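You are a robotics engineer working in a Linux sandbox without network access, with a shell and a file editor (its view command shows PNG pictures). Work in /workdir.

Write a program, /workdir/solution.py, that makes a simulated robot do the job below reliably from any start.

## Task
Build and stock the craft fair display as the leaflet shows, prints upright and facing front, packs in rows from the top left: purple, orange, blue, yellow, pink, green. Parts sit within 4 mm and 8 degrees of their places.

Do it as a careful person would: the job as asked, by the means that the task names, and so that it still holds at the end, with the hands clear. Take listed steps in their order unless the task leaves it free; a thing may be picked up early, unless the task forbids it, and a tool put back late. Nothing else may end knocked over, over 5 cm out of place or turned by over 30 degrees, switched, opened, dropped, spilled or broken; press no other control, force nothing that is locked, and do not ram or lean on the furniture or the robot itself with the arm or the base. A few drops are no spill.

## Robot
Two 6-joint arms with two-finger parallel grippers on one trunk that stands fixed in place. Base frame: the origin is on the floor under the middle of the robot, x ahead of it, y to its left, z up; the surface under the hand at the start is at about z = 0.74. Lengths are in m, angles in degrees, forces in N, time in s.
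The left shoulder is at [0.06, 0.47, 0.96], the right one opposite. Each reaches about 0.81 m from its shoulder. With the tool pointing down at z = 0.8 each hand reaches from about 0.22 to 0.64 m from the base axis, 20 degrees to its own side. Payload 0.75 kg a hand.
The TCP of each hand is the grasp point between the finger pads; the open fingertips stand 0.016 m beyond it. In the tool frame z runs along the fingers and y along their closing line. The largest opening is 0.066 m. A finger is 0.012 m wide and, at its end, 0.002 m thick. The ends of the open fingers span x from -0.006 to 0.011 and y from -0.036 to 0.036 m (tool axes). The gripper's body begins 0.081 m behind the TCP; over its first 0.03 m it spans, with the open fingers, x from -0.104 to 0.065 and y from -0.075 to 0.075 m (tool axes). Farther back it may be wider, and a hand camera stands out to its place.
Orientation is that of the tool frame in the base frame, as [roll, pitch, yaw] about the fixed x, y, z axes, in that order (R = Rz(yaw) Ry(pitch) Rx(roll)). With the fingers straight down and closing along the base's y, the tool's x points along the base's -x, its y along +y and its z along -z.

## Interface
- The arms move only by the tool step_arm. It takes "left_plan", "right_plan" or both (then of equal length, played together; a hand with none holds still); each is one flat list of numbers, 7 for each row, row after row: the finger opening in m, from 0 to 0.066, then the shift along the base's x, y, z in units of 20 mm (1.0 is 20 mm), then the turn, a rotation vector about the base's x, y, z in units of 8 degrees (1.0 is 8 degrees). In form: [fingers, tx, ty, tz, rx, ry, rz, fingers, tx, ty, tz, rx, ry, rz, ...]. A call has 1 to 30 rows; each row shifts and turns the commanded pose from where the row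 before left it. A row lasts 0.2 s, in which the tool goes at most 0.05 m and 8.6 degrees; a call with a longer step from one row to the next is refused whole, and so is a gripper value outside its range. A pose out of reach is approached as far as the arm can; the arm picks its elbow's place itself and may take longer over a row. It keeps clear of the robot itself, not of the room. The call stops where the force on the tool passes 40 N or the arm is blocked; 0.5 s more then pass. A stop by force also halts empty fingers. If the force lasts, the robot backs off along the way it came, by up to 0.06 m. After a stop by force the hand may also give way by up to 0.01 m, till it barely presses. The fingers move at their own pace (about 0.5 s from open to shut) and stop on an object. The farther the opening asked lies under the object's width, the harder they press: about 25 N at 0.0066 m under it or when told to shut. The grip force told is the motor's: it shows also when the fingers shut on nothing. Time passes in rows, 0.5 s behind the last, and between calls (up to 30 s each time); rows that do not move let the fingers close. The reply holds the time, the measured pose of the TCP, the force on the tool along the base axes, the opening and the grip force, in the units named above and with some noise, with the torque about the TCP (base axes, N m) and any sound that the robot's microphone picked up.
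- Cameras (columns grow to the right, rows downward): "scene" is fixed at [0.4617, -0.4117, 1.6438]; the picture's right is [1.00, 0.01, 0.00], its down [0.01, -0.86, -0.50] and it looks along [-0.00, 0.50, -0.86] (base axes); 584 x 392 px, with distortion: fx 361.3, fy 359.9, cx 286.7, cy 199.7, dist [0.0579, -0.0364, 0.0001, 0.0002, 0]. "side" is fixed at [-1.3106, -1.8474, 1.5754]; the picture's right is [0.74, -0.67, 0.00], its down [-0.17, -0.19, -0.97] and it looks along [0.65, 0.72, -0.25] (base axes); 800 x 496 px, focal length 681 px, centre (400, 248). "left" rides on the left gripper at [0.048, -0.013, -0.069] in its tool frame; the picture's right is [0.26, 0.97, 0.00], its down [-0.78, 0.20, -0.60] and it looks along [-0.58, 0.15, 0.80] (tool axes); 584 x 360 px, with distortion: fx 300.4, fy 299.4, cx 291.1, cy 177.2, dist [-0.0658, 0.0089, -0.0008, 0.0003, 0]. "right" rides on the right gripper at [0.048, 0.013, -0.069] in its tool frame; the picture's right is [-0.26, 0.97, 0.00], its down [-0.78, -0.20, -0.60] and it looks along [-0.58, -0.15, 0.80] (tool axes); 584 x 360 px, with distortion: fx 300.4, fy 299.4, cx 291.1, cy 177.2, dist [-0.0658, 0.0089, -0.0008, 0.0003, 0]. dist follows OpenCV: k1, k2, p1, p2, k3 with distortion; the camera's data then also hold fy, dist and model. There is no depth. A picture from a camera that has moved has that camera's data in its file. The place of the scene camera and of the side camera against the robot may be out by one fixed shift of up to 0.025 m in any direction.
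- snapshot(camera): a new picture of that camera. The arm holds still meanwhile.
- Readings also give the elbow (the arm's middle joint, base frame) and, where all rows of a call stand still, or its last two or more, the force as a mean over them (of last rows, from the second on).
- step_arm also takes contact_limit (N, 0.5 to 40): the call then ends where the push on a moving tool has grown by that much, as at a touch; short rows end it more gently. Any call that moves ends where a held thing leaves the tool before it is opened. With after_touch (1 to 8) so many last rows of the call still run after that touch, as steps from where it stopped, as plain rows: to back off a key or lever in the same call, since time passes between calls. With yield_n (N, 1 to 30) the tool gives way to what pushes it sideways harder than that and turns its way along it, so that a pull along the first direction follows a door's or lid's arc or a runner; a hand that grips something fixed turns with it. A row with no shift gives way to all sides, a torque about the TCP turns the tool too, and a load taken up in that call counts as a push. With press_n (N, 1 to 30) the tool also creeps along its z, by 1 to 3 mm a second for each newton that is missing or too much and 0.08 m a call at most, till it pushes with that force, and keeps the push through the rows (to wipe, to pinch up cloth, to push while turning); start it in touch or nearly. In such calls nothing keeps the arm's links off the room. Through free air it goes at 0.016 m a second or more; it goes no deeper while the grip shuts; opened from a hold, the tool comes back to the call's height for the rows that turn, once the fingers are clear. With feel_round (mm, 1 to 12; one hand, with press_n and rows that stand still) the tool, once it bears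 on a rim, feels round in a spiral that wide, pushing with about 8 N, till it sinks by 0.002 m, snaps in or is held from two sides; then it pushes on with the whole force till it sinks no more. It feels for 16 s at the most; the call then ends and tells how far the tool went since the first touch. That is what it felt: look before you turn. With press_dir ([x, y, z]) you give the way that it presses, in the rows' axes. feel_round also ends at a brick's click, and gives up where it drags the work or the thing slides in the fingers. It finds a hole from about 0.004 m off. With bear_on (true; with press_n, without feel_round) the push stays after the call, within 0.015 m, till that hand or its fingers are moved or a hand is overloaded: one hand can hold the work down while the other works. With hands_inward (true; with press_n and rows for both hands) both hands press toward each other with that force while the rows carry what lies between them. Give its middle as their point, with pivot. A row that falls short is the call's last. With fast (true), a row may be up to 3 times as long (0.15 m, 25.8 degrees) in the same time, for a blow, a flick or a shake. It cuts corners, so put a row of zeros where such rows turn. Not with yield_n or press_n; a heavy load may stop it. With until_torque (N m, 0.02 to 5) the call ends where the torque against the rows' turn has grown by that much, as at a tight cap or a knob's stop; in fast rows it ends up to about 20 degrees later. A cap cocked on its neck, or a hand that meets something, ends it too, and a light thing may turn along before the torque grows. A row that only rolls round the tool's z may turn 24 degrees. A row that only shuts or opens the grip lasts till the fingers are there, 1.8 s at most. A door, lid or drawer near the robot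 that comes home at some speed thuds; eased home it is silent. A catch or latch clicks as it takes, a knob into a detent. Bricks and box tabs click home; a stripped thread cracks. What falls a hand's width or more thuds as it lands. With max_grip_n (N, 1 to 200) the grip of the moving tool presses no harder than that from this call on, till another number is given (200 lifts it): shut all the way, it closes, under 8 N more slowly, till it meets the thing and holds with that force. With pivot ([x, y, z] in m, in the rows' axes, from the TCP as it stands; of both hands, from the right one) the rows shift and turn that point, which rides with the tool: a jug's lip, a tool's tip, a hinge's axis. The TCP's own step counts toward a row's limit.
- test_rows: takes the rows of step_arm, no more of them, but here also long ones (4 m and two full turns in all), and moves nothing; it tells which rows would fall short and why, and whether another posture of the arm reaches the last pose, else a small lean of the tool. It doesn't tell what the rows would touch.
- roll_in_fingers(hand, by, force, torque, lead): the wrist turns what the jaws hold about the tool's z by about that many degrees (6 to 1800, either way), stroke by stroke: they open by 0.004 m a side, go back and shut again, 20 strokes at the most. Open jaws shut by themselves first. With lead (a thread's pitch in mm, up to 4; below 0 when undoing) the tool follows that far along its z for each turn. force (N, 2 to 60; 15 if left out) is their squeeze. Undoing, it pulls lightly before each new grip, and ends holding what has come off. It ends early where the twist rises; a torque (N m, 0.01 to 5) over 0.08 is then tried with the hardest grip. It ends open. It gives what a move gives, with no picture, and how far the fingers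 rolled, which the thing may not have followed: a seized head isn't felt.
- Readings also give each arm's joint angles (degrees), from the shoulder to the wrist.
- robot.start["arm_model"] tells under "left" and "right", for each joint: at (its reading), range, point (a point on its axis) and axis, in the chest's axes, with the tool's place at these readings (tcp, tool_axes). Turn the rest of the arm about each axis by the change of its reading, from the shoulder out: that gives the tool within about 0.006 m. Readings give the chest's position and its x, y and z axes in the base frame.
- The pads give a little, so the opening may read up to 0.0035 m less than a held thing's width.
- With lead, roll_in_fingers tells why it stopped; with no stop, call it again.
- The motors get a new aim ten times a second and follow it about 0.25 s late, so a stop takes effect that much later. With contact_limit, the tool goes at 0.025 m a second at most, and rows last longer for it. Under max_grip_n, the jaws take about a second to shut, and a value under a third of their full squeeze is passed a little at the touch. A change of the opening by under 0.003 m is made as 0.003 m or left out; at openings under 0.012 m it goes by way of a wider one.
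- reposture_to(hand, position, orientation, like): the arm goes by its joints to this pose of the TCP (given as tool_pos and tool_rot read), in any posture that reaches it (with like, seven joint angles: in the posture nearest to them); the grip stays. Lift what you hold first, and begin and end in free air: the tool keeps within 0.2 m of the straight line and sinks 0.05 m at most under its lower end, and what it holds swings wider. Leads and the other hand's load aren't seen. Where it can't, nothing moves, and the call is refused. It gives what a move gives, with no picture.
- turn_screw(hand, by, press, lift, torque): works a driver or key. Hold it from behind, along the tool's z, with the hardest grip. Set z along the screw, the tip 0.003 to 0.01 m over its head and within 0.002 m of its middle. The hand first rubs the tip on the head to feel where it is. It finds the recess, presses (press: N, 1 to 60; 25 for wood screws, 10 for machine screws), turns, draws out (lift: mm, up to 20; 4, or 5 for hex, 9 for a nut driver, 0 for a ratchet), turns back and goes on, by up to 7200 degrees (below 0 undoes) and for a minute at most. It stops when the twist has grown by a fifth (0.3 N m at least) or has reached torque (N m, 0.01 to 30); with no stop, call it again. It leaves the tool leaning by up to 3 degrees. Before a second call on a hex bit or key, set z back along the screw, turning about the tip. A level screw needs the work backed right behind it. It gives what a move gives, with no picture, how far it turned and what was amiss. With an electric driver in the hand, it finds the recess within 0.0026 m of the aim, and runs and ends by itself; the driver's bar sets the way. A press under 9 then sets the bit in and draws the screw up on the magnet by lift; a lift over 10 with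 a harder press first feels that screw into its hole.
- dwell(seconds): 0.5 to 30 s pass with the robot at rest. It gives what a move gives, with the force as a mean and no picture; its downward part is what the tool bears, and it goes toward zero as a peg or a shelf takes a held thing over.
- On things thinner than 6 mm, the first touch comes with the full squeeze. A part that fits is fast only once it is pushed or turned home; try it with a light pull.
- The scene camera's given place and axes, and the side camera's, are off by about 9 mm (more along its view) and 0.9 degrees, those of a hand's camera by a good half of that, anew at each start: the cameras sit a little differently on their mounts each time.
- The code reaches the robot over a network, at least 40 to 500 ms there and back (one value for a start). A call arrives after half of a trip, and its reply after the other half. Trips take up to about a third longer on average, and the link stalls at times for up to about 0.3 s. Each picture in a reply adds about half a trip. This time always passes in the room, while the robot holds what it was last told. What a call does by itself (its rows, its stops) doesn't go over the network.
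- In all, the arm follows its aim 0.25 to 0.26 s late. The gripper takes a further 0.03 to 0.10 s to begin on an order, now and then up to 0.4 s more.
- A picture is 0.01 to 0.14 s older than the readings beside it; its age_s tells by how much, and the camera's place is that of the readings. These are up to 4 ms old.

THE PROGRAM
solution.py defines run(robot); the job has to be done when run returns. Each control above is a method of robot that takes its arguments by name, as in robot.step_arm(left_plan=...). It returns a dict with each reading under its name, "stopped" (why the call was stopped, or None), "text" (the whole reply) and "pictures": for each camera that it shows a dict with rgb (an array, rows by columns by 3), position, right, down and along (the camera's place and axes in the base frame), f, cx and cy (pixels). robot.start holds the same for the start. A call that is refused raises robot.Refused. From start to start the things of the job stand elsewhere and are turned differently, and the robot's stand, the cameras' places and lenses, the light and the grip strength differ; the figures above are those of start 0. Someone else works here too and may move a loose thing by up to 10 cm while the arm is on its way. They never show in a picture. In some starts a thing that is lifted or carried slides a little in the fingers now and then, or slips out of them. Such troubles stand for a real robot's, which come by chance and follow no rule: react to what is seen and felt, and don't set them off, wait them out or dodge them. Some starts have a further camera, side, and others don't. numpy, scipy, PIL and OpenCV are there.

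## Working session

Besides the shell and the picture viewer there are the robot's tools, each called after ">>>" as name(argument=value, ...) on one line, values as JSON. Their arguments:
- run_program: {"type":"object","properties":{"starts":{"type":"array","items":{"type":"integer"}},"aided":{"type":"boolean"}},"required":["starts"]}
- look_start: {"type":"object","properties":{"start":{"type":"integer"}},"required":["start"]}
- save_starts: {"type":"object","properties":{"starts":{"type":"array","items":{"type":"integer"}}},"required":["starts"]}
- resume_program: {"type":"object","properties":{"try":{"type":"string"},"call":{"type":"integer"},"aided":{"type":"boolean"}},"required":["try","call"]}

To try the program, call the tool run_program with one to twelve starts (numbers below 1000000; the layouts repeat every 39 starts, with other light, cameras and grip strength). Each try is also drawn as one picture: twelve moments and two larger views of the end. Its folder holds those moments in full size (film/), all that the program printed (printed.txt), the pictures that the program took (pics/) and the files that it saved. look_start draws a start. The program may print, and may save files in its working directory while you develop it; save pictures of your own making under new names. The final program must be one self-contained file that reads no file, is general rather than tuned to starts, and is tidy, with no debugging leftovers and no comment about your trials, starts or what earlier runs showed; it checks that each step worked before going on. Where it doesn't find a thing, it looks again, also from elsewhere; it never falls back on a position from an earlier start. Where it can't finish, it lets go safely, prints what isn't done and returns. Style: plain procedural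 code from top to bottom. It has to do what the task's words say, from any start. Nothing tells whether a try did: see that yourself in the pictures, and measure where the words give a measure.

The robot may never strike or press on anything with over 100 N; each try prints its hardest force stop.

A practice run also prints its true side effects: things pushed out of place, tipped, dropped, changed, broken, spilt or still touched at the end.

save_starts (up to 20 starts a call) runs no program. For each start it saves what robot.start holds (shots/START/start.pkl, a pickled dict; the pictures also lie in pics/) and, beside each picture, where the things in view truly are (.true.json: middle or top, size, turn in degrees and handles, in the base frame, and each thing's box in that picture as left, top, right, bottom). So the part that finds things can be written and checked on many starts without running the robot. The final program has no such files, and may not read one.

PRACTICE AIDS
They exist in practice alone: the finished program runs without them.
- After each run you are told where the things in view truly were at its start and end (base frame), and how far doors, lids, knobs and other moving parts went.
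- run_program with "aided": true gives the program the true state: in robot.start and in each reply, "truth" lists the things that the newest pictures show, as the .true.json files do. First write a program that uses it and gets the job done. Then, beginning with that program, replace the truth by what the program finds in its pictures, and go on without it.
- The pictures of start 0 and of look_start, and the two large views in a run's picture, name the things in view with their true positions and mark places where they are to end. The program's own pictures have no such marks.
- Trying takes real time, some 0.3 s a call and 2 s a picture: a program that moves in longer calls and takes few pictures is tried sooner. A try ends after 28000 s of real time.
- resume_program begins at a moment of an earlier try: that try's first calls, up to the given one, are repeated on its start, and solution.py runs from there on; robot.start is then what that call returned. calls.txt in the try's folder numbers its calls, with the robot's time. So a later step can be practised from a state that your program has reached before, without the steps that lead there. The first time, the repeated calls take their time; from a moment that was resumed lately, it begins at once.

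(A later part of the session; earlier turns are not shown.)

```bash
cd /workdir && sed -n 79,122p src/30_kit.py; cat src/40_fit.py | sed -n 150,242p
```

```text
    shapes = {'table': make_shape([corners((-236, 500), (-565, 573), (-40, -8))], [], LIGHT),
              'mat': make_shape([corners(*mat)], [e for e in box_edges(*mat) if min(e[2], e[5]) > -4], DARK),
              'base': block((-76, 76), (-170, 170), (0, 14), WOODEN, slots)}
    holders = [(p, 72, 14, 13.8) for p in RACKS] + [(p, 11, 37, 13.8) for p in PACK_HOLDERS]
    holders += [(SIGN_HOLDER, 11, 117, 15.7), (TAG_HOLDER, 10.5, 29.5, 13.8)]
    for k, (p, x, y, top) in enumerate(holders):
        shapes[f'holder {k}'] = block(around(p[0], x), around(p[1], y), (0, top), WOODEN)
    return shapes


def room_shapes():
    """What stands round the mat and must not be touched: the wall, the chest, the basket, the leaflet and the shirts."""
    slope = [(x, y, z) for y in (-600, 600) for x, z in [(238, -8), (238, 40), (385, 280), (385, 900), (600, 900), (600, -8)]]
    solids = [corners((-900, 600), (592, 700), (-100, 900)), corners((20, 600), (-1500, -570), (-700, 165)),
              corners((220, 430), (320, 570), (-8, 115)), np.array(slope, float)]
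    return [make_shape([solid], [], LIGHT) for solid in solids]


def side_shape():
    outline = [(-70, 11), (-45, 11), (-45, 0), (45, 0), (45, 11), (71, 11), (71, 161), (64.5, 161), (62.5, 159),
               (62.5, 137), (57.5, 137), (57.5, 159), (55.5, 161), (49.2, 161)]
    pieces = [[(-45, 0), (45, 0), (45, 11), (-45, 11)], [(-70, 11), (71, 11), (71, 23), (-70, 23)],
              [(38.6, 71), (71, 71), (71, 137), (45.9, 137), (38.6, 85)],
              [(45.9, 137), (57.5, 137), (57.5, 161), (49.2, 161)], [(62.5, 137), (71, 137), (71, 161), (62.5, 161)]]
    for k, (x, z) in reversed(list(enumerate(STEPS))):
        z, front = z - 3, x - 24 if k else -70
        lip = [(x - 10.6, z), (x - 10.6, z + 8), (x - 12.6, z + 10), (front, z + 10)]
        outline += [(x + 10.6, z + 14), (x + 10.6, z)] + lip
        pieces.append(lip + [(front - 1.7 * (k > 0), z)])
        if k:
            pieces.append([(x - 27.4, z - 24), (71, z - 24), (71, z), (x - 25.7, z), (x - 27.4, z - 10)])
    solids = [np.array([(x, y, z) for x, z in piece for y in (-3, 3)], float) for piece in pieces]
    return make_shape(solids, prism_edges(outline, 1, -3, 3), WOODEN)


def notched_bar(half, height, depth, tone, more=()):
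    """A shelf or the sign: it spans both sides, with a notch for each."""
    notch = [(-5.6, 0), (-3.8, 1.8), (-3.8, depth), (3.8, depth), (3.8, 1.8), (5.6, 0)]
    outline = [(-110, 0)] + [(c + y, z) for c in (-85, 85) for y, z in notch] + [(110, 0), (110, height), (-110, height)]
    solids = [corners((-half, half), (-110, 110), (depth, height))]
    solids += [corners((-half, half), y, (0, depth)) for y in [(-110, -88.8), (-81.2, 81.2), (88.8, 110)]]
    return make_shape(solids, prism_edges(outline, 0, -half, half) + list(more), tone)


    return ((project(view, s.p + nudge) - project(view, s.p - nudge)) * s.normal).sum(2).T * 10


def edge_jacobian(view, s, free):
    """How far each sample moves along its normal, in pixels, for each motion of each free node."""
    pull = edge_pull(view, s)
    to_camera = inv(chain_frame(view.chain))
    J = np.zeros((len(s.p), 6 * len(free)))
    chains = [(view.chain, np.ones(len(s.p), bool), -1)]
    chains += [(view.items[k].chain, s.item == k, 1) for k in np.unique(s.item)]
    for chain, rows, sign in chains:
        T = to_camera
        for n in chain:
            T = T @ n.T
            for j in [j for j, f in enumerate(free) if f is n]:
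                J[rows, 6 * j:6 * j + 3] += sign * pull[rows] @ T[:3, :3]
                lever = np.cross(s.p[rows] - T[:3, 3], pull[rows])
                J[rows, 6 * j + 3:6 * j + 6] += sign * np.radians(lever @ T[:3, :3])
    return J


def moves_with(view, it, free):
    return any(any(n is f for n in it.chain) != any(n is f for n in view.chain) for f in free)


def measure(views, free, names, cov, step, most):
    """Look for the edges of the named items (all, without names) as far as cov lets them stray."""
    parts = []
    for v, view in enumerate(views):
        chosen = [k for k, it in enumerate(view.items)
                  if len(it.shape.p) and (names is None or it.name in names) and moves_with(view, it, free)]
        s = edge_samples(view, chosen, step) if chosen else None
        if s is None or not len(s.p):
            continue
        J = edge_jacobian(view, s, free)
        stray = np.sqrt(((J @ cov) * J).sum(1))
        play = SHAPE_ERROR * view.lens[0] / s.p[:, 2]
        where, weight = edge_candidates(view, s, np.clip(3 * stray + 2.5 + 2 * play, 3, 70), most)
        parts.append((J, where, weight, stray, play, np.array([view.items[k].name for k in s.item]), s.faint,
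                      in_the_dark(view, s), np.full(len(J), v), s.pixel))
    if not parts:
        return None
    fields = ('J', 'where', 'weight', 'stray', 'play', 'name', 'faint', 'dark', 'view', 'pixel')
    return Bag(**{f: np.concatenate(column) for f, column in zip(fields, zip(*parts))})


def settle(m, starts, mean, info, widths):
    """Pull each start toward the edge candidates, ever more narrowly. Gives the results and their scores."""
    d, J = starts.copy(), m.J
    outer = (J[:, :, None] * J[:, None, :]).reshape(len(J), -1) if len(d) > 1 else None
    for width in widths:
        width = np.hypot(np.reshape(width, (-1, 1)), m.play).astype(np.float32)
        miss = (m.where[None] - (d @ J.T)[:, :, None]).astype(np.float32)
        like = m.weight * np.exp(-0.5 * (miss / width[..., None]) ** 2)
        total = like.sum(2) + 0.12
        trust = np.where(m.faint, 0.5, 1) / np.maximum(EDGE_NOISE, 2 * width) ** 2
        w, pull = like.sum(2) / total * trust, (like * miss).sum(2) / total * trust
        A = info + ((w @ outer).reshape(len(d), *info.shape) if len(d) > 1 else ((J.T * w) @ J)[None])
        d = d + np.linalg.solve(A, (pull @ J + (mean - d) @ info)[..., None])[..., 0]
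    score = np.log(total / 0.12).sum(1) - 1.5 * (((d - mean) @ info) * (d - mean)).sum(1)
    return d, score, A, like.sum(2)


def fit(views, free, names=None, tries=40, rounds=3, settled=(), reach=1):
    """Move the free nodes until the items' edges lie on the edges in the pictures. With tries, reach times
    their priors is searched first, but for the settled nodes. Gives the last measurement, or None."""
    size = 6 * len(free)
    prior = np.zeros((size, size))
    for j, n in enumerate(free):
        prior[6 * j:6 * j + 6, 6 * j:6 * j + 6] = n.cov
    info, rng, m = np.linalg.inv(prior), np.random.default_rng(0), None
    searched = reach * np.repeat([all(n is not other for other in settled) for n in free], 6)
    for k in range(rounds):
        mean = np.concatenate([to_six(inv(n.T) @ n.T0) for n in free])
        wide = k == 0 and tries > 0
        m = measure(views, free, names, prior * np.outer(searched, searched) * wide, 7 if wide else 4, 5 if wide else 2)
        if m is None:
            return None
        if wide:
            starts = rng.standard_normal((tries, size)) @ np.linalg.cholesky(prior).T * searched
            starts[0] = 0
            top = np.clip(np.sqrt((m.stray ** 2).sum() / (1 + (m.stray > 0).sum())) * 0.35, 1.5, 8)
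            d, score, A, like = settle(m, starts, mean, info, np.geomspace(np.resize([top, top, 0.5 * top + 0.4], tries), 0.8, 10))
        else:
            d, score, A, like = settle(m, np.zeros((1, size)), mean, info,
                                       [1.5, 1.2, 1, 0.8, 0.6] if k < rounds - 1 else [0.8, 0.6, 0.45, 0.45, 0.45])
        best = np.argmax(score)
        m.cov, m.found = np.linalg.inv(A[best]), (like[best] > 0.1) & ~m.dark
        for j, n in enumerate(free):
            n.T = n.T @ from_six(d[best, 6 * j:6 * j + 6])
            n.post = m.cov[6 * j:6 * j + 6, 6 * j:6 * j + 6]
    return m
```

```bash
cd /workdir && sed -n '127,187p' runs/044_start43/log.txt | grep "look#" | cut -c1-30 | tr '\n' ';'; OMP_NUM_THREADS=1 python rl.py 044_start43 '[41,44,47]' 3 1.0
```

```text
 195.2   look#27 n83 0.2s know; 195.2   look#28 n84 0.2s know; 201.9   look#29 n86 0.2s know; 201.9   look#30 n87 0.2s know; 208.7   look#31 n89 0.2s know; 213.2   look#32 n91 0.2s know; 216.3   look#33 n93 0.2s know; 223.8   look#34 n95 0.2s know; 226.4   look#35 n97 0.2s know; 232.2   look#36 n99 0.2s know; 236.0   look#37 n101 0.2s kno; 267.6   look#38 n103 0.2s kno; 267.6   look#39 n104 0.1s kno; 274.3   look#40 n106 0.1s kno; 274.3   look#41 n107 0.1s kno; 279.4   look#42 n109 0.2s kno; 305.9   look#43 n111 0.2s kno; 305.9   look#44 n112 0.2s kno; 311.0   look#45 n114 0.1s kno; 311.0   look#46 n115 0.2s kno; 344.1   look#47 n117 1.6s kno;
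```

View /workdir/v/m.png

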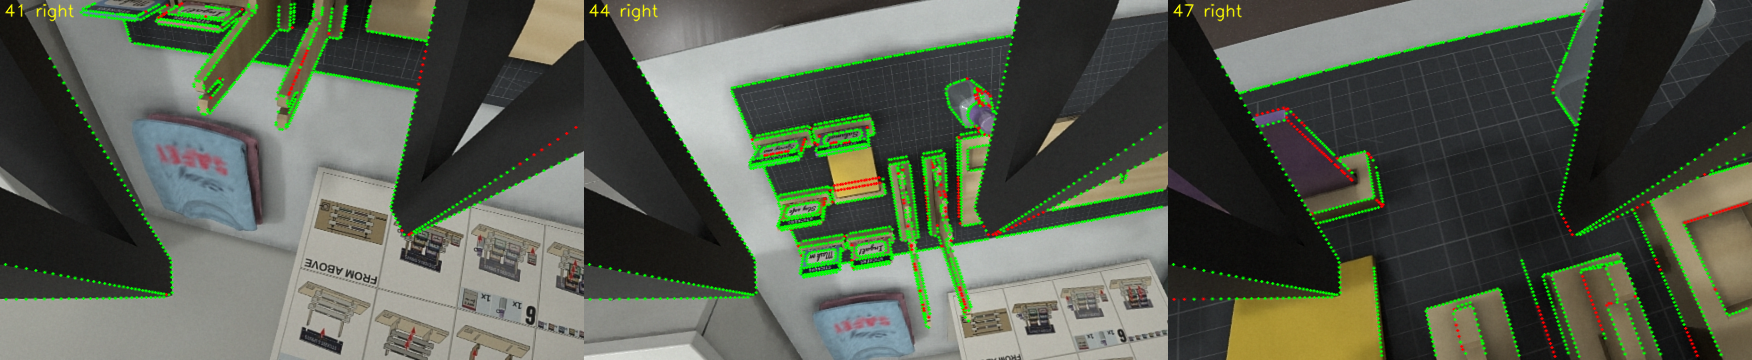

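```bash
cd /workdir && md5sum solution.py /tmp/final_035.py && wc -l src/*.py && cat src/60_look.py
```

```text
c93ae5548d5fe69861fba391ff1879af  solution.py
c93ae5548d5fe69861fba391ff1879af  /tmp/final_035.py
    90 src/10_geo.py
   174 src/20_shape.py
   235 src/30_kit.py
   242 src/40_fit.py
   218 src/50_arm.py
   486 src/60_look.py
   421 src/70_plan.py
   297 src/80_skill.py
   381 src/90_run.py
  2544 total

# ---------------------------------------------------------------- looking

DOUBT = {'stored': [0.6, 0.6, 0.3, 1.5, 1.5, 0.8], 'placed': [1, 1, 0.8, 2, 2, 1], 'loose': [3, 3, 1.5, 2, 2, 2.5],
         'held': [4, 0.8, 4, 1.5, 4, 1.5]}


class Setback(Exception):
    """A step did not come off; the job looks afresh and tries again."""


def on_table(world):
    return [p for p in world.parts if p.state in ('stored', 'loose', 'placed')]


def finger_items(chain, width):
    return [item(finger_shape(k), chain + [node(frame(Y * k * width / 2))], 'finger') for k in (-1, 1)]


def table_items(world, chain=()):
    return ([item(shape, [*chain, world.base] if name == 'base' else chain, name) for name, shape in world.fixtures.items()]
            + [item(p.kind.shape, [*chain, *p.chain], p.name, p.state == 'loose' and p.sort not in ('sign', 'spray'))
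               for p in on_table(world)])


def arm_items(world, looking=None):
    items = []
    for arm in world.arms:
        items += finger_items([arm.node], arm.width)
        items += [item(shape, [node(F)], 'arm') for shape, F in zip(link_shapes(), arm_frames(arm, arm.q))]
        if arm is not looking:
            items.append(item(palm_shape(arm.side), [arm.node], 'arm'))
        if arm.part:
            items.append(item(arm.part.kind.shape, arm.part.chain, arm.part.name))
    return items


def frozen(view, items):
    """The view with its camera, and these items, held as they are now."""
    return Bag(rgb=view.rgb, lens=view.lens, chain=[node(chain_frame(view.chain))],
               arms=[item(it.shape, [node(chain_frame(it.chain))], 'arm') for it in items])


def known_names(world):
    return set(world.fixtures) | {p.name for p in world.parts if p.state in ('stored', 'placed')}


def doubt(n, sigma, level=False):
    """Give a node a fresh prior about where it is now; with level, sigma is along the board's axes."""
    axes = carry_over(frame(R=n.T[:3, :3])) if level else np.eye(6)
    n.T0, n.cov = n.T, axes @ np.diag(np.square(sigma)) @ axes.T


def doubt_part(part):
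    """Give a part a fresh prior; a loose one that lies nearly level is likely to lie quite level."""
    doubt(part.node, DOUBT[part.state], level=part.state != 'held')
    T = part.node.T
    up = T[:3, np.abs(T[2, :3]).argmax()]
    tilt = np.cross(up * np.sign(up[2]), Z)
    if part.state == 'loose' and length(tilt) < 0.2:
        part.node.T0 = T @ from_six(np.r_[0, 0, 0, np.degrees(tilt @ T[:3, :3])])


def share_found(m, names, faint=False):
    """The share of the named things' visible edge that the pictures bear out, and how much of it is visible."""
    rows = np.isin(m.name, list(names)) & (~m.faint | faint) if m else np.zeros(0, bool)
    return (m.found[rows].mean() if rows.any() else 0), rows.sum()


def evidence(m, part):
    """How much more of the part's edge is borne out than would be by chance."""
    return (m.found - np.where(m.faint, 0.35, 0.5) * part.kind.clarity)[m.name == part.name].sum() if m else -np.inf


def sees(m, part, least=0.6):
    share, amount = share_found(m, [part.name])
    whole_share, whole_amount = share_found(m, [part.name], True)
    least *= part.kind.clarity
    return (share > least and amount >= 12) or (whole_share > least and whole_amount >= 40 + 3 * amount)


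def refutes(m, part):
    share, amount = share_found(m, [part.name])
    return share < (0.45 if part.state == 'loose' else 0.35) * part.kind.clarity and amount >= 25


def hand_view(world, arm):
    picture = world.robot.snapshot(camera=arm.name)['pictures'][arm.name]
    camera = read_camera(picture)
    arm.stated_mounts.append(to_six(inv(arm.reading) @ camera))
    take_pose(arm, camera @ inv(from_six(np.median(arm.stated_mounts, 0))))
    arm.plan = [arm.q]
    return make_view(picture, [arm.node, arm.mount])


def seek(views, part, tools, known, reaches, plain=0.86):
    """Search for the part near where it is thought to be, and farther off for as long as it isn't plainly there.
    With a far reach, it may also have swivelled or slid in the fingers, or have been pushed along its length."""
    free, best, first = [*tools, part.node], None, part.node.T
    searches = [(reach, None) for reach in reaches]
    if max(reaches) > 1 and part.state == 'held':
        searches += [(1, spin(1, a * k) @ first) for a in (20, 40, 60, 80) for k in (-1, 1)]
        searches += [(1, frame(turn(Y, a) @ Z * 22) @ first) for a in (0, -40, 40, -80, 80)]
    if max(reaches) > 1 and part.state == 'loose' and part.sort == 'shelf':
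        searches += [(1.5, frame(first[:3, 1] * d * k) @ first) for d in (20, 40, 60, 80, 100) for k in (-1, 1)]
    for reach, guess in searches:
        if guess is not None:
            part.node.T = part.node.T0 = guess
        m = fit(views, free, known | {part.name}, int(40 + 160 * reach), 3, tools, reach)
        if best is None or evidence(m, part) > evidence(best[0], part) + 3 * reach + 12 * (guess is not None):
            best = m, [(n.T, n.T0) for n in free]
        for n, poses in zip(free, best[1]):
            n.T, n.T0 = poses
        enough = 1 if reach < 1 else 0.8 if part.state == 'loose' else 0.75 if reach < 2 and guess is None else 0.65
        if sees(best[0], part, min(plain, enough) / part.kind.clarity):
            break
    return best[0]


def tell_way(views, part, tools, known):
    """Try the ways round in which the part looks nearly the same, and keep the one that this look
    and the earlier ones bear out best. A print may be out of sight, so it takes more to turn a printed part."""
    last, free, now = part.chain[-1], [*tools, part.node], part.ways.argmax()
    first, tried, worths, seen = [(n.T, n.T0) for n in [last, *free]], [], np.zeros(len(part.ways)), False
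    for k, way in enumerate(inv(part.kind.lookalikes[now]) @ part.kind.lookalikes):
        for n, poses in zip([last, *free], first):
            n.T, n.T0 = poses
        last.T, last.T0 = last.T @ way, last.T0 @ way
        m = fit(views, free, known | {part.name}, 0)
        seen |= sees(m, part, 0.55)
        worths[k] = evidence(m, part) + 3 * (k == now and part.sort in PRINTED)
        tried.append([(n.T, n.T0) for n in [last, *free]])
    if seen:
        part.ways = 0.7 * part.ways + np.maximum(worths - worths.max(), -40)
    for n, poses in zip([last, *free], tried[part.ways.argmax()]):
        n.T, n.T0 = poses


def look(world, arms, parts=(), tries=30, touching=()):
    """Take a picture with each arm, and fit these arms and the parts to it, the first part most thoroughly.
    Gives the measurement, or None if the pictures don't show what is known to be there."""
    views = [hand_view(world, arm) for arm in arms]
    for view, arm in zip(views, arms):
        view.items = table_items(world) + arm_items(world, arm)
    everything = [*parts, *(p for p in on_table(world) if all(p is not q for q in parts))]
    before = [p.node.T for p in everything]
    for p in everything:
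        doubt_part(p)
    carriers = [arm for arm in world.arms if any(arm is a for a in arms) or any(arm.part is p for p in parts)]
    for arm in carriers:
        doubt_tool(arm)
        if any(arm is a for a in touching):
            arm.node.cov = arm.node.cov + np.diag(np.square(spread(0.8, 0.3)))
    tools, known = [arm.node for arm in carriers], known_names(world) - {p.name for p in parts}
    fit(views, tools, known, tries, 2)
    for p in parts[1:]:
        seek(views, p, tools, known, [0.8])
    for p in parts[:1]:
        seek(views, p, tools, known, [0.25, 1, 0.4, 2.5])
        if len(p.ways) > 1:
            tell_way(views, p, tools, known)
    m = fit(views, tools + [p.node for p in everything], known | {p.name for p in everything}, 0)
    share, amount = share_found(m, known)
    sound = m is not None and (share > 0.55 or amount < 40)
    for k, (p, T) in enumerate(zip(everything, before)):
        if k >= len(parts) or not sound or not sees(m, p, 0.55):
            p.node.T = T
    for arm in carriers:
        if not sound:
            arm.node.T = arm.node.T0
        elif all(arm is not a for a in touching):
            learn_errors(arm)
    if sound:
        m.views = [frozen(view, arm_items(world, arm)) for view, arm in zip(views, arms)]
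    return m if sound else None


def calibrate_cameras(world):
    """Find how each hand's camera sits, from the outline of its fingers against the bright room."""
    views = {arm.name: [] for arm in world.arms}
    for k, (bend, opening) in enumerate([(45, 66), (45, 36), (25, 66), (60, 50), (30, 30), (70, 66)]):
        for arm in world.arms:
            set_opening(arm, opening)
            follow(arm, [arm.q, np.r_[PARKED[:4], bend, 25 * (k // 2)]])
        play(world)
        sure = k > 0
        for arm in world.arms:
            view = hand_view(world, arm)
            view.chain, view.items = [arm.mount], finger_items([], arm.width)
            views[arm.name].append(view)
            if k > 0:
                arm.mount.T = arm.mount.T0
                m = fit(views[arm.name], [arm.mount], tries=200, rounds=4)
                sure &= m is not None and m.found.mean() > 0.5 and np.sqrt(np.diag(m.cov)[:3]).max() < 0.7
        if sure:
            return


# ---------------------------------------------------------------- finding the board and the loose parts

MAT_HEIGHT = 748
CELL, FIELD, STRAY = 3.0, ((-260, 280), (-570, 570)), 200


def cells(x, y, step):
    return np.stack(np.meshgrid(np.arange(*x, step), np.arange(*y, step), 0.0, indexing='ij'), -1)[:, :, 0]


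def survey_view(view):
    """Note for each second pixel which known item it shows and how far off that is,
    and for each pixel whether known things account for an edge there."""
    h, w = view.rgb.shape[:2]
    pixels = np.stack(np.meshgrid(np.arange(0, w, 2), np.arange(0, h, 2)), -1)
    depth, which = cast(view, pixel_rays(view, pixels))
    view.depth = cv2.erode(np.minimum(depth, 1e4).astype(np.float32).reshape(pixels.shape[:2]), np.ones((3, 3)))
    view.shows = np.array([it.name for it in view.items] + [''])[which].reshape(pixels.shape[:2])
    view.tones = np.array([it.shape.tone for it in view.items] + [MIXED])[which].reshape(pixels.shape[:2])
    view.white = np.median(view.rgb[::2, ::2][view.shows == 'table'], 0) if (view.shows == 'table').sum() > 200 else np.full(3, 180.0)
    plain = [it.name for it in view.items if it.name.split()[0] in ('table', 'mat', 'base', 'side', 'shelf')]
    busy = np.kron(~np.isin(view.shows, plain + ['']), np.ones((2, 2), np.uint8))
    edged = [k for k, it in enumerate(view.items) if len(it.shape.p)]
    if edged:
        busy[tuple(np.round(edge_samples(view, edged, 1.5).pixel).astype(int).T[::-1])] = 1
    view.accounted = cv2.dilate(busy, np.ones((4, 4)))
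    return view


def accounted(view, pixels):
    return cv2.remap(view.accounted, pixels.astype(np.float32), None, cv2.INTER_NEAREST) > 0


def laid_out(view, points):
    """The colours at a grid of points, which of them are in plain view, and their pixels."""
    local = put(inv(chain_frame(view.chain)), points)
    pixels = project(view, local).astype(np.float32)
    depth = cv2.remap(view.depth, pixels / 2, None, cv2.INTER_NEAREST)
    return colours_at(view, pixels), in_picture(view, pixels) & (local[..., 2] > 20) & (local[..., 2] < depth + 6), pixels


def peaks(score, count, apart):
    """The rows and columns of the highest peaks of a map."""
    tops = np.argwhere(score >= cv2.dilate(score, np.ones((apart, apart))))
    return tops[np.argsort(-score[tuple(tops.T)])[:count]]


def scene_view(world, picture):
    """A picture of the scene camera, in the robot's frame."""
    for arm in world.arms:
        place_arm(arm, arm.shoulder)
    return frozen(make_view(picture, [node(read_camera(picture))]), arm_items(world))


def find_board(world, views):
    """Find the mat and the base in the scene camera's pictures, and tell the arms where they stand."""
    step, stated, total, count = 5, chain_frame(views[0].chain), 0, 1e-6
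    area, patch = cells((50, 900), (-650, 850), step) + MAT_HEIGHT * Z, cells((-250, 250), (-500, 500), step)
    for view in views:
        view.items = view.arms
        survey_view(view)
        colours, plain, _ = laid_out(view, area)
        bright = colours.mean(2) / np.percentile(colours.mean(2)[plain], 75)
        total, count = total + (np.clip(bright, 0.3, 0.8) - 0.55) * plain, count + plain
    yaws, matches = np.arange(-12, 13, 3), []
    for yaw in yaws:
        local = patch @ turn(Z, yaw)
        off_mat, off_base = box_distance(world.fixtures['mat'], local - Z), box_distance(world.fixtures['base'], local + Z)
        pattern = np.where(off_mat > 0, 1.0 * (off_mat < 30), -0.5) + 1.5 * (off_base == 0)
        matches.append(cv2.matchTemplate((total / count).astype(np.float32), pattern.astype(np.float32), cv2.TM_CCORR))
    best = 0.5, None
    for i, j in peaks(np.max(matches, 0), 4, 9):
        yaw = yaws[np.array(matches)[:, i, j].argmax()]
        board = node(frame(area[i, j] - patch[0, 0], turn(Z, yaw)), [20, 20, 20, 0.8, 0.8, 2])
        for view in views:
            view.items = view.arms + table_items(world, [board])
        share = share_found(fit(views, [board], known_names(world), 300, 4), ['mat', 'base'])[0]
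        if share > best[0]:
            best = share, board.T
        if share > 0.75:
            break
    if best[1] is None:
        return False
    R = turn(Z, to_six(best[1])[5])
    board = frame((stated[:3, 3] - R @ put(inv(best[1]), stated[:3, 3])) * [1, 1, 0] + MAT_HEIGHT * Z, R)
    for arm in world.arms:
        place_arm(arm, inv(board) @ arm.shoulder)
    return True


def furnish(world, views):
    for view in views:
        view.items = table_items(world) + view.arms


def survey(world, views):
    furnish(world, views)
    for view in views:
        survey_view(view)


def ground_under(world, points):
    """The height of the table, the mat or the base under the points."""
    over = [box_distance(world.fixtures[name], points * [1, 1, 0] + z * Z) == 0 for name, z in (('base', 1), ('mat', -1))]
    return np.select(over, [14, 0], -8)


def hue_and_strength(view, colours):
    """Hue in degrees and strength of colours, as they would be in white light."""
    hsv = cv2.cvtColor((colours / view.white * view.white.mean()).reshape(-1, 1, 3).astype(np.float32), cv2.COLOR_RGB2HSV)
    hsv = hsv.reshape(colours.shape)
    return hsv[..., 0], hsv[..., 1] * np.clip((hsv[..., 2] - 50) / 40, 0, 1)


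def likeness(view, colours, hue):
    found, strength = hue_and_strength(view, colours)
    return np.exp(-(((found - hue + 180) % 360 - 180) / 22) ** 2) * np.clip(strength / 0.3, 0, 1) ** 2


def colour_votes(views, part):
    """How much of each of the packs' colours the part shows."""
    votes = np.full(len(PACK_HUES), 0.1)
    for view in views:
        colours = view.rgb[::2, ::2][view.shows == part.name]
        if len(colours):
            votes += [likeness(view, colours, hue).sum() for hue in PACK_HUES.values()]
    return votes / votes.sum()


def outline_guesses(world, views, kind, rest, count):
    """Poses, on the mat and off it, at which the pictures show an outline like that of the part's top,
    when it lies turned by rest."""
    low = put(rest, np.vstack(kind.shape.solids))[:, 2].min()
    rest = raised(rest, -low)
    rest[:2, 3] -= put(rest, kind.shape.centre)[:2]
    points, along = put(rest, kind.shape.p), kind.shape.along @ rest[:3, :3].T
    top = (points[:, 2] > points[:, 2].max() - 0.5) & (np.abs(along[:, 2]) < 0.1)
    area = cells(*FIELD, CELL)
    area[..., 2] = ground_under(world, area)
    total, weight = 0, 1.0
    for view in views:
        colours, plain, pixels = laid_out(view, area + points[:, 2].max() * Z)
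        gx, gy = (cv2.Sobel(np.log(colours + 40), cv2.CV_32F, *d) / 4 for d in ((0, 1), (1, 0)))
        slope = ((gx + 1j * gy) ** 2).mean(2)
        plain = cv2.erode((plain & ~accounted(view, pixels)).astype(np.uint8), np.ones((3, 3)))
        total, weight = total + plain * slope / (np.abs(slope) + 0.1 ** 2), weight + plain
    field = cv2.GaussianBlur(np.dstack([(total / weight).real, (total / weight).imag]).astype(np.float32), (0, 0), 0.8)
    half, yaws, matches = int(kind.shape.radius / CELL) + 2, np.arange(0, 360, 2.0), []
    field = cv2.copyMakeBorder(field, *[half] * 4, cv2.BORDER_CONSTANT)
    for R in turn(Z, yaws):
        across = -((along[top] @ R.T) @ [1, 1j, 0]) ** 2
        pattern = np.zeros((2 * half + 1, 2 * half + 1, 2), np.float32)
        np.add.at(pattern, tuple(np.round((points[top] @ R.T)[:, :2] / CELL + half).astype(int).T), np.c_[across.real, across.imag])
        matches.append(cv2.matchTemplate(field, pattern, cv2.TM_CCORR))
    best, way, on_mat = np.max(matches, 0), np.argmax(matches, 0), area[..., 2] >= 0
    return [frame(area[i, j], turn(Z, yaws[way[i, j]])) @ rest
            for i, j in [*peaks(best * on_mat, 2 * count, 7), *peaks(best * ~on_mat, count, 7)]]


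def spray_guesses(world, views, kind, rest, count):
    """Poses at which the pictures show purple where the spray's collar and cap would be."""
    rest = raised(rest, -put(rest, corners((-17, 17), (-17, 17), (0, 58)))[:, 2].min())
    rest[:2, 3] -= put(rest, 84 * Z)[:2]
    area = cells(*FIELD, CELL)
    area[..., 2] = ground_under(world, area)
    total, weight = 0, 2.0
    for view, height in itertools.product(views, (70, 76, 92)):
        colours, plain, pixels = laid_out(view, area + put(rest, height * Z))
        bare = cv2.remap(np.isin(view.shows, [*world.fixtures, '']).astype(np.uint8), pixels / 2, None, cv2.INTER_NEAREST)
        total, weight = total + likeness(view, colours, PACK_HUES['purple']) * plain * bare, weight + plain * bare
    score = cv2.GaussianBlur((total / weight).astype(np.float32), (0, 0), 2.5)
    return [frame(area[i, j], R) @ rest for i, j in peaks(score, count, 9) if score[i, j] > 0.08
            for R in turn(Z, np.arange(0, 360, 22.5))]


def tone_match(view, tone):
    """For each second pixel, how far its colour is of that tone."""
    colours = view.rgb[::2, ::2]
    hue, strength = hue_and_strength(view, colours)
    wooden = np.clip(strength / 0.1 - 1, 0, 1) * np.clip(3 - np.abs(hue - 37) / 6, 0, 1)
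    bright = np.clip((colours.mean(2) / view.white.mean() - 0.35) / 0.15, 0, 1)
    return wooden if tone == WOODEN else (1 - wooden) * (1 - bright if tone == DARK else bright)


def signs_of(views, tone, points):
    """How far the views agree that something unknown of that tone fills each point, and that an edge runs through it."""
    body, rim, count = 0, 0, 1.0
    for view in views:
        match, news = tone_match(view, tone), (view.tones != (tone or LIGHT)) & (view.tones != MIXED)
        slope = sum(cv2.Sobel(np.log(view.rgb + 40), cv2.CV_32F, *d) ** 2 for d in ((0, 1), (1, 0))).mean(2)
        edges = cv2.GaussianBlur(slope / (slope + 0.4 ** 2) * (view.accounted == 0), (0, 0), 2)[::2, ::2]
        maps = np.dstack([match * np.where(news, 1, 0.05) - 2 * (1 - match), edges]).astype(np.float32)
        _, plain, pixels = laid_out(view, points)
        values = cv2.remap(maps, pixels / 2, None, cv2.INTER_LINEAR) * plain[..., None]
        body, rim, count = body + values[..., 0], rim + values[..., 1], count + plain
    return np.where(count > 1, body / count, -0.5), rim / count


def leaning_guesses(world, views, part, count):
    """Poses of any tilt, near where the part was last, in which it fills what the views show of its tone,
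    with its edges on theirs."""
    rng, step, shape = np.random.default_rng(world.effort), 4, part.kind.shape
    last = put(pose_of(part), shape.centre)
    space = cells(around(last[0], STRAY + shape.radius), around(last[1], STRAY + shape.radius), step)
    space = space[:, :, None] + np.arange(-10, 190, step)[:, None] * Z
    body, rim = (v.reshape(space.shape[:3]) for v in signs_of(views, shape.tone, space.reshape(len(space), -1, 3)))
    inside = rng.permutation(part.kind.cloud.bundles.reshape(-1, 3))[:120] - shape.centre
    outline = rng.permutation(shape.p[np.isin(shape.rule, (0, 3))])[:120] - shape.centre

    def worth(poses):
        total = -(length((poses[:, :3, 3] - last)[:, :2]) / (3 * STRAY)) ** 2
        for values, points in ((body, inside), (2 * rim, outline)):
            index = np.moveaxis(put(poses, points) - space[0, 0, 0], -1, 0) / step
            total = total + map_coordinates(values, index, order=int(len(poses) < 500), cval=-0.5).mean(1)
        return total

    likely = np.argsort(-gaussian_filter(np.maximum(body, 0) + 2 * rim, 2).ravel())[:30000:6]
    poses = frame(space.reshape(-1, 3)[likely], Rotation.random(len(likely), rng).as_matrix())
    for stride in np.geomspace(25, 2, 8):
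        best = worth(poses)
        for _ in range(25):
            tried = poses @ from_six(rng.normal(size=(len(poses), 6)) * stride * rng.random((len(poses), 6)) ** 2)
            found = worth(tried)
            poses[found > best], best = tried[found > best], np.maximum(found, best)
        poses = poses[np.argsort(-best)[:int(0.65 * len(poses))]]
    chosen = []
    for pose in poses:
        if len(chosen) < count and all(length(put(pose, outline) - put(T, outline)).max() > 16 for T in chosen):
            chosen.append(pose)
    return [pose @ frame(-shape.centre) for pose in chosen]


def wedged_guesses(part):
    """Poses in which the part has fallen back into its holder, with one end up on the rim."""
    span = part.kind.seat[-1] - part.kind.seat[0]
    tilt = np.degrees(np.cross(Z, span) * HOLDER_DEPTH / (span @ span))
    return [part.home.goal @ from_six(np.r_[HOLDER_DEPTH / 2 * Z, k * tilt]) for k in (-1, 1) if part.home]


def try_pose(world, views, part, pose, state='loose'):
    """Fit the part to the views from a guess. Gives the evidence for it, whether that suffices, and the pose."""
    last, half = pose_of(part), part.kind.shape.half
    set_down(part, pose, state)
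    doubt(part.node, np.r_[4, 4, 4, np.clip(230 / np.sqrt(half @ half - half ** 2), 2, 12)] if state == 'loose' else DOUBT[state])
    furnish(world, views)
    m, pose = fit(views, [part.node], {part.name}, 40), part.node.T
    set_down(part, last, 'missing')
    for v in np.unique(m.view) if m and state == 'loose' and part.sort != 'spray' else ():
        m.name[np.flatnonzero(m.view == v)[accounted(views[v], m.pixel[None, m.view == v])[0]]] = ''
    return evidence(m, part), sees(m, part, 0.65) and evidence(m, part) > 12, pose, state


def stands_free(world, part, pose, state):
    """Whether the part could be at this pose without going through anything else, but for a corner in a slot."""
    others = [p for p in on_table(world) if p is not part]
    points, middle = put(raised(pose, 2), part.kind.cloud.bundles), put(pose, part.kind.shape.centre)
    solids = fixed(world)[:len(world.fixtures)] + bulks(others) if state == 'loose' else []
    return (all((distance_to(shape, put(inv(T), points)) < -2.5).mean() <= 0.1 * part.seen for shape, T in solids)
            and all(distance_to(shape, middle) > 0 for shape in world.room)
            and all(length(put(pose_of(p), p.kind.shape.centre) - middle) > 12 for p in others if p.kind is part.kind))


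def take_best(world, views, part, guesses):
    """Set the missing part down at the guess that the views bear out best, if they bear any out."""
    found = [try_pose(world, views, part, pose, state) for pose, state in guesses
             if stands_free(world, part, raised(pose, 13 * (state == 'loose')), state)]
    for _, enough, pose, state in sorted(found, key=lambda f: -f[0]):
        if enough and stands_free(world, part, pose, state):
            set_down(part, pose, state)
            if state == 'loose' or len(part.ways) > 1:
                part.ways = -6.0 * (np.arange(len(part.kind.lookalikes)) > 0)
            return survey(world, views)


def find_in_slots(world, views, jobs, part):
    """Search the views for a missing part where it belongs."""
    places = [part.home] * bool(part.home) + [job for job in jobs if job.sort == part.sort and not job.part]
    take_best(world, views, part, [(place.goal, place.state) for place in places])


def find_anywhere(world, views, part):
    """Search the views for a missing part on the whole table; one that was seen before may also lean on something."""
    search, count = (spray_guesses, 2) if part.sort == 'spray' else (outline_guesses, 3)
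    for rests in [sum(part.kind.rests, [])] if part.seen else part.kind.rests:
        if part.state == 'missing':
            poses = [pose for rest in rests for pose in search(world, views, part.kind, rest, count)]
            poses += leaning_guesses(world, views, part, 16) + wedged_guesses(part) if part.seen else []
            take_best(world, views, part, [(pose, 'loose') for pose in poses])
```

```bash
cd /workdir && cat st.py && cat dl.py && cat tail2.py && cat build2.py && cat build.py
```

```text
# helpers to redo take_stock offline
exec(open('/workdir/rl.py').read())
def views_of(d,ks):
    out=[]
    for k in ks:
        w,vs=look_views(d,k); out+=[frozen(v,arm_items(w,v.arm)) for v in vs]
    return out
def jobs_for(w):
    jobs=make_jobs()
    for j in jobs:
        f=[p for p in on_table(w) if p.sort==j.sort and p.colour==j.colour and in_place(p,j)]
        if f: j.part=f[0]; f[0].job=j
    return jobs
def crop(v,c,r,scale,names=None):
    pc=put(inv(chain_frame(v.chain)),c); px=project(v,pc)
    if pc[2]<20 or not in_picture(v,px): return None
    R=r*v.lens[0]/pc[2]; im=draw(v,scale,names,flip=False); x0,y0=np.maximum(px-R,0)*scale; x1,y1=(px+R)*scale
    return cv2.resize(im[int(y0):int(y1),int(x0):int(x1)],(380,380))
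import glob,re,sys,pickle
exec(open('st.py').read())
np.set_printoptions(precision=0,suppress=True,linewidth=200)
for f in sorted(glob.glob(f'runs/{sys.argv[1]}_start*/log.txt')):
    name=None; d=None
    for l in open(f):
        m=re.search(r'DROPPED (.*) from (\d+)',l)
        if m: name,up,best,first,lookn=m[1],m[2],None,None,None
        if not name: continue
        m=re.search(r'look#(\d+)',l)
        if m: lookn=int(m[1])
        m=re.match(r'\s*[\d.]+\s+'+name+r' (loose|stored|placed) ([\d.]+)/(\d+) at \[(.*?)\]',l)
        if m and float(m[2])>.75 and best is None: best=(m[1],from_six(np.array(m[4].split(),float)),m[2],lookn)
        m=re.search(r'RESULT .* (True|False)',l)
        if m:
            if best:
                w=make_world(Bag(start=ST)); p=next(p for p in w.parts if p.name==name); T=best[1]; n=T[:3,p.kind.shape.half.argmin()]
                print(f[9:16],name.ljust(7),up.rjust(3),m[1][0],best[0],best[2],'look',best[3],'centre-home',put(T,p.kind.shape.centre)-p.home.goal[:3,3]*[1,1,0],'normal',n.round(2)*100,'z',T[:3,2]*100)
            name=None

# ================================================================ DROP HARNESS
traced('slide', lambda w, p: '%s %s cost %.1f shift %s tool %s' % (p.part.name, p.arm.name, p.cost, (pose_of(p.part)[:3, :3] @ p.shift).round(), (pose_of(p.part) @ p.grip.T[0])[:3, 2].round(2)))
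_plan_pick = plan_pick
def plan_pick(world, parts, ends, limit=90):
    if getattr(DEV, 'force', 0) and any(p.state == 'loose' for p in parts): return None
    return _plan_pick(world, parts, ends, limit)
_slide = slide
def slide(world, plan):
    DEV.force = 0; DEV.slid = getattr(DEV, 'slid', 0) + 1; return _slide(world, plan)
def _run(robot):
    world, jobs = make_world(robot), make_jobs()
    take_stock(world, jobs, get_bearings(world))
    for sort in SORTS(DEV.seed):
        parts = [p for p in world.parts if p.sort == sort and p.state == 'stored']
        if not parts or holder(world): continue
        part = parts[DEV.rng.integers(len(parts))]
        real = [j for j in jobs if j.sort == sort and j.colour == part.colour]; real = real[DEV.rng.integers(len(real))]
        if sort == 'side': part.colour = 'x%d' % DEV.n
        try:
            world.effort = 0
            plan = plan_pick(world, [part], ends_of(world, part, real)); _pick_up(world, plan); arm = plan.arm
            up = DEV.rng.uniform(15, 100); glide(arm, frame(np.r_[DEV.rng.normal(size=2) * up / 9, up]) @ arm.node.T, 20)
            for row in arm.rows[-1:]: row[0] = min(arm.grip_width + 8, 66) / 1000
            set_opening(arm, min(arm.grip_width + 8, 66), 3); play(world, [arm]); set_opening(arm, 0, 2); log('DROPPED', part.name, 'from', up); move(world)
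        except Setback as e: log('  ', e)
        job = Bag(name=real.name, sort=sort, goal=part.home.goal, rests_on=[], colour=part.colour, state='placed', part=None, askew=False, setbacks=1)
        DEV.force, DEV.slid, t = FORCE, 0, DEV.clock
        globals()['do_job'] = _do_job
        build(world, [job])
        print('==', part.name, 'OK' if job.part else 'FAILED', 'setbacks', job.setbacks, 'slid', DEV.slid, '%.0f s' % (DEV.clock - t), part.state)
        log('RESULT', part.name, bool(job.part))
        if not job.part:
            withdraw(world, [job]); part.seen = False
def clear_the_way(world, jobs, job): return False
import sys,glob
s=''.join(open(f).read() for f in sorted(glob.glob('/workdir/src/*.py')))
s+=open('/workdir/tail.py').read()+'JOB_LIMIT = 99\nDROPS = lambda seed, k: False\nFORCE = 0\n'+open('/workdir/tail2.py').read()+'\n'.join(sys.argv[1:])+'\n'
open('/workdir/solution.py','w').write(s); compile(s,'solution.py','exec'); print(len(s.split('\n')),'lines')
import sys,glob
s=''.join(open(f).read() for f in sorted(glob.glob('/workdir/src/*.py')))
if len(sys.argv)>1:
    s+=open('/workdir/tail.py').read()+'JOB_LIMIT = 99\nDROPS = lambda seed, k: False\n'+'\n'.join(sys.argv[2:])+'\n'
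open('/workdir/solution.py','w').write(s); compile(s,'solution.py','exec'); print(len(s.split('\n')),'lines')
```

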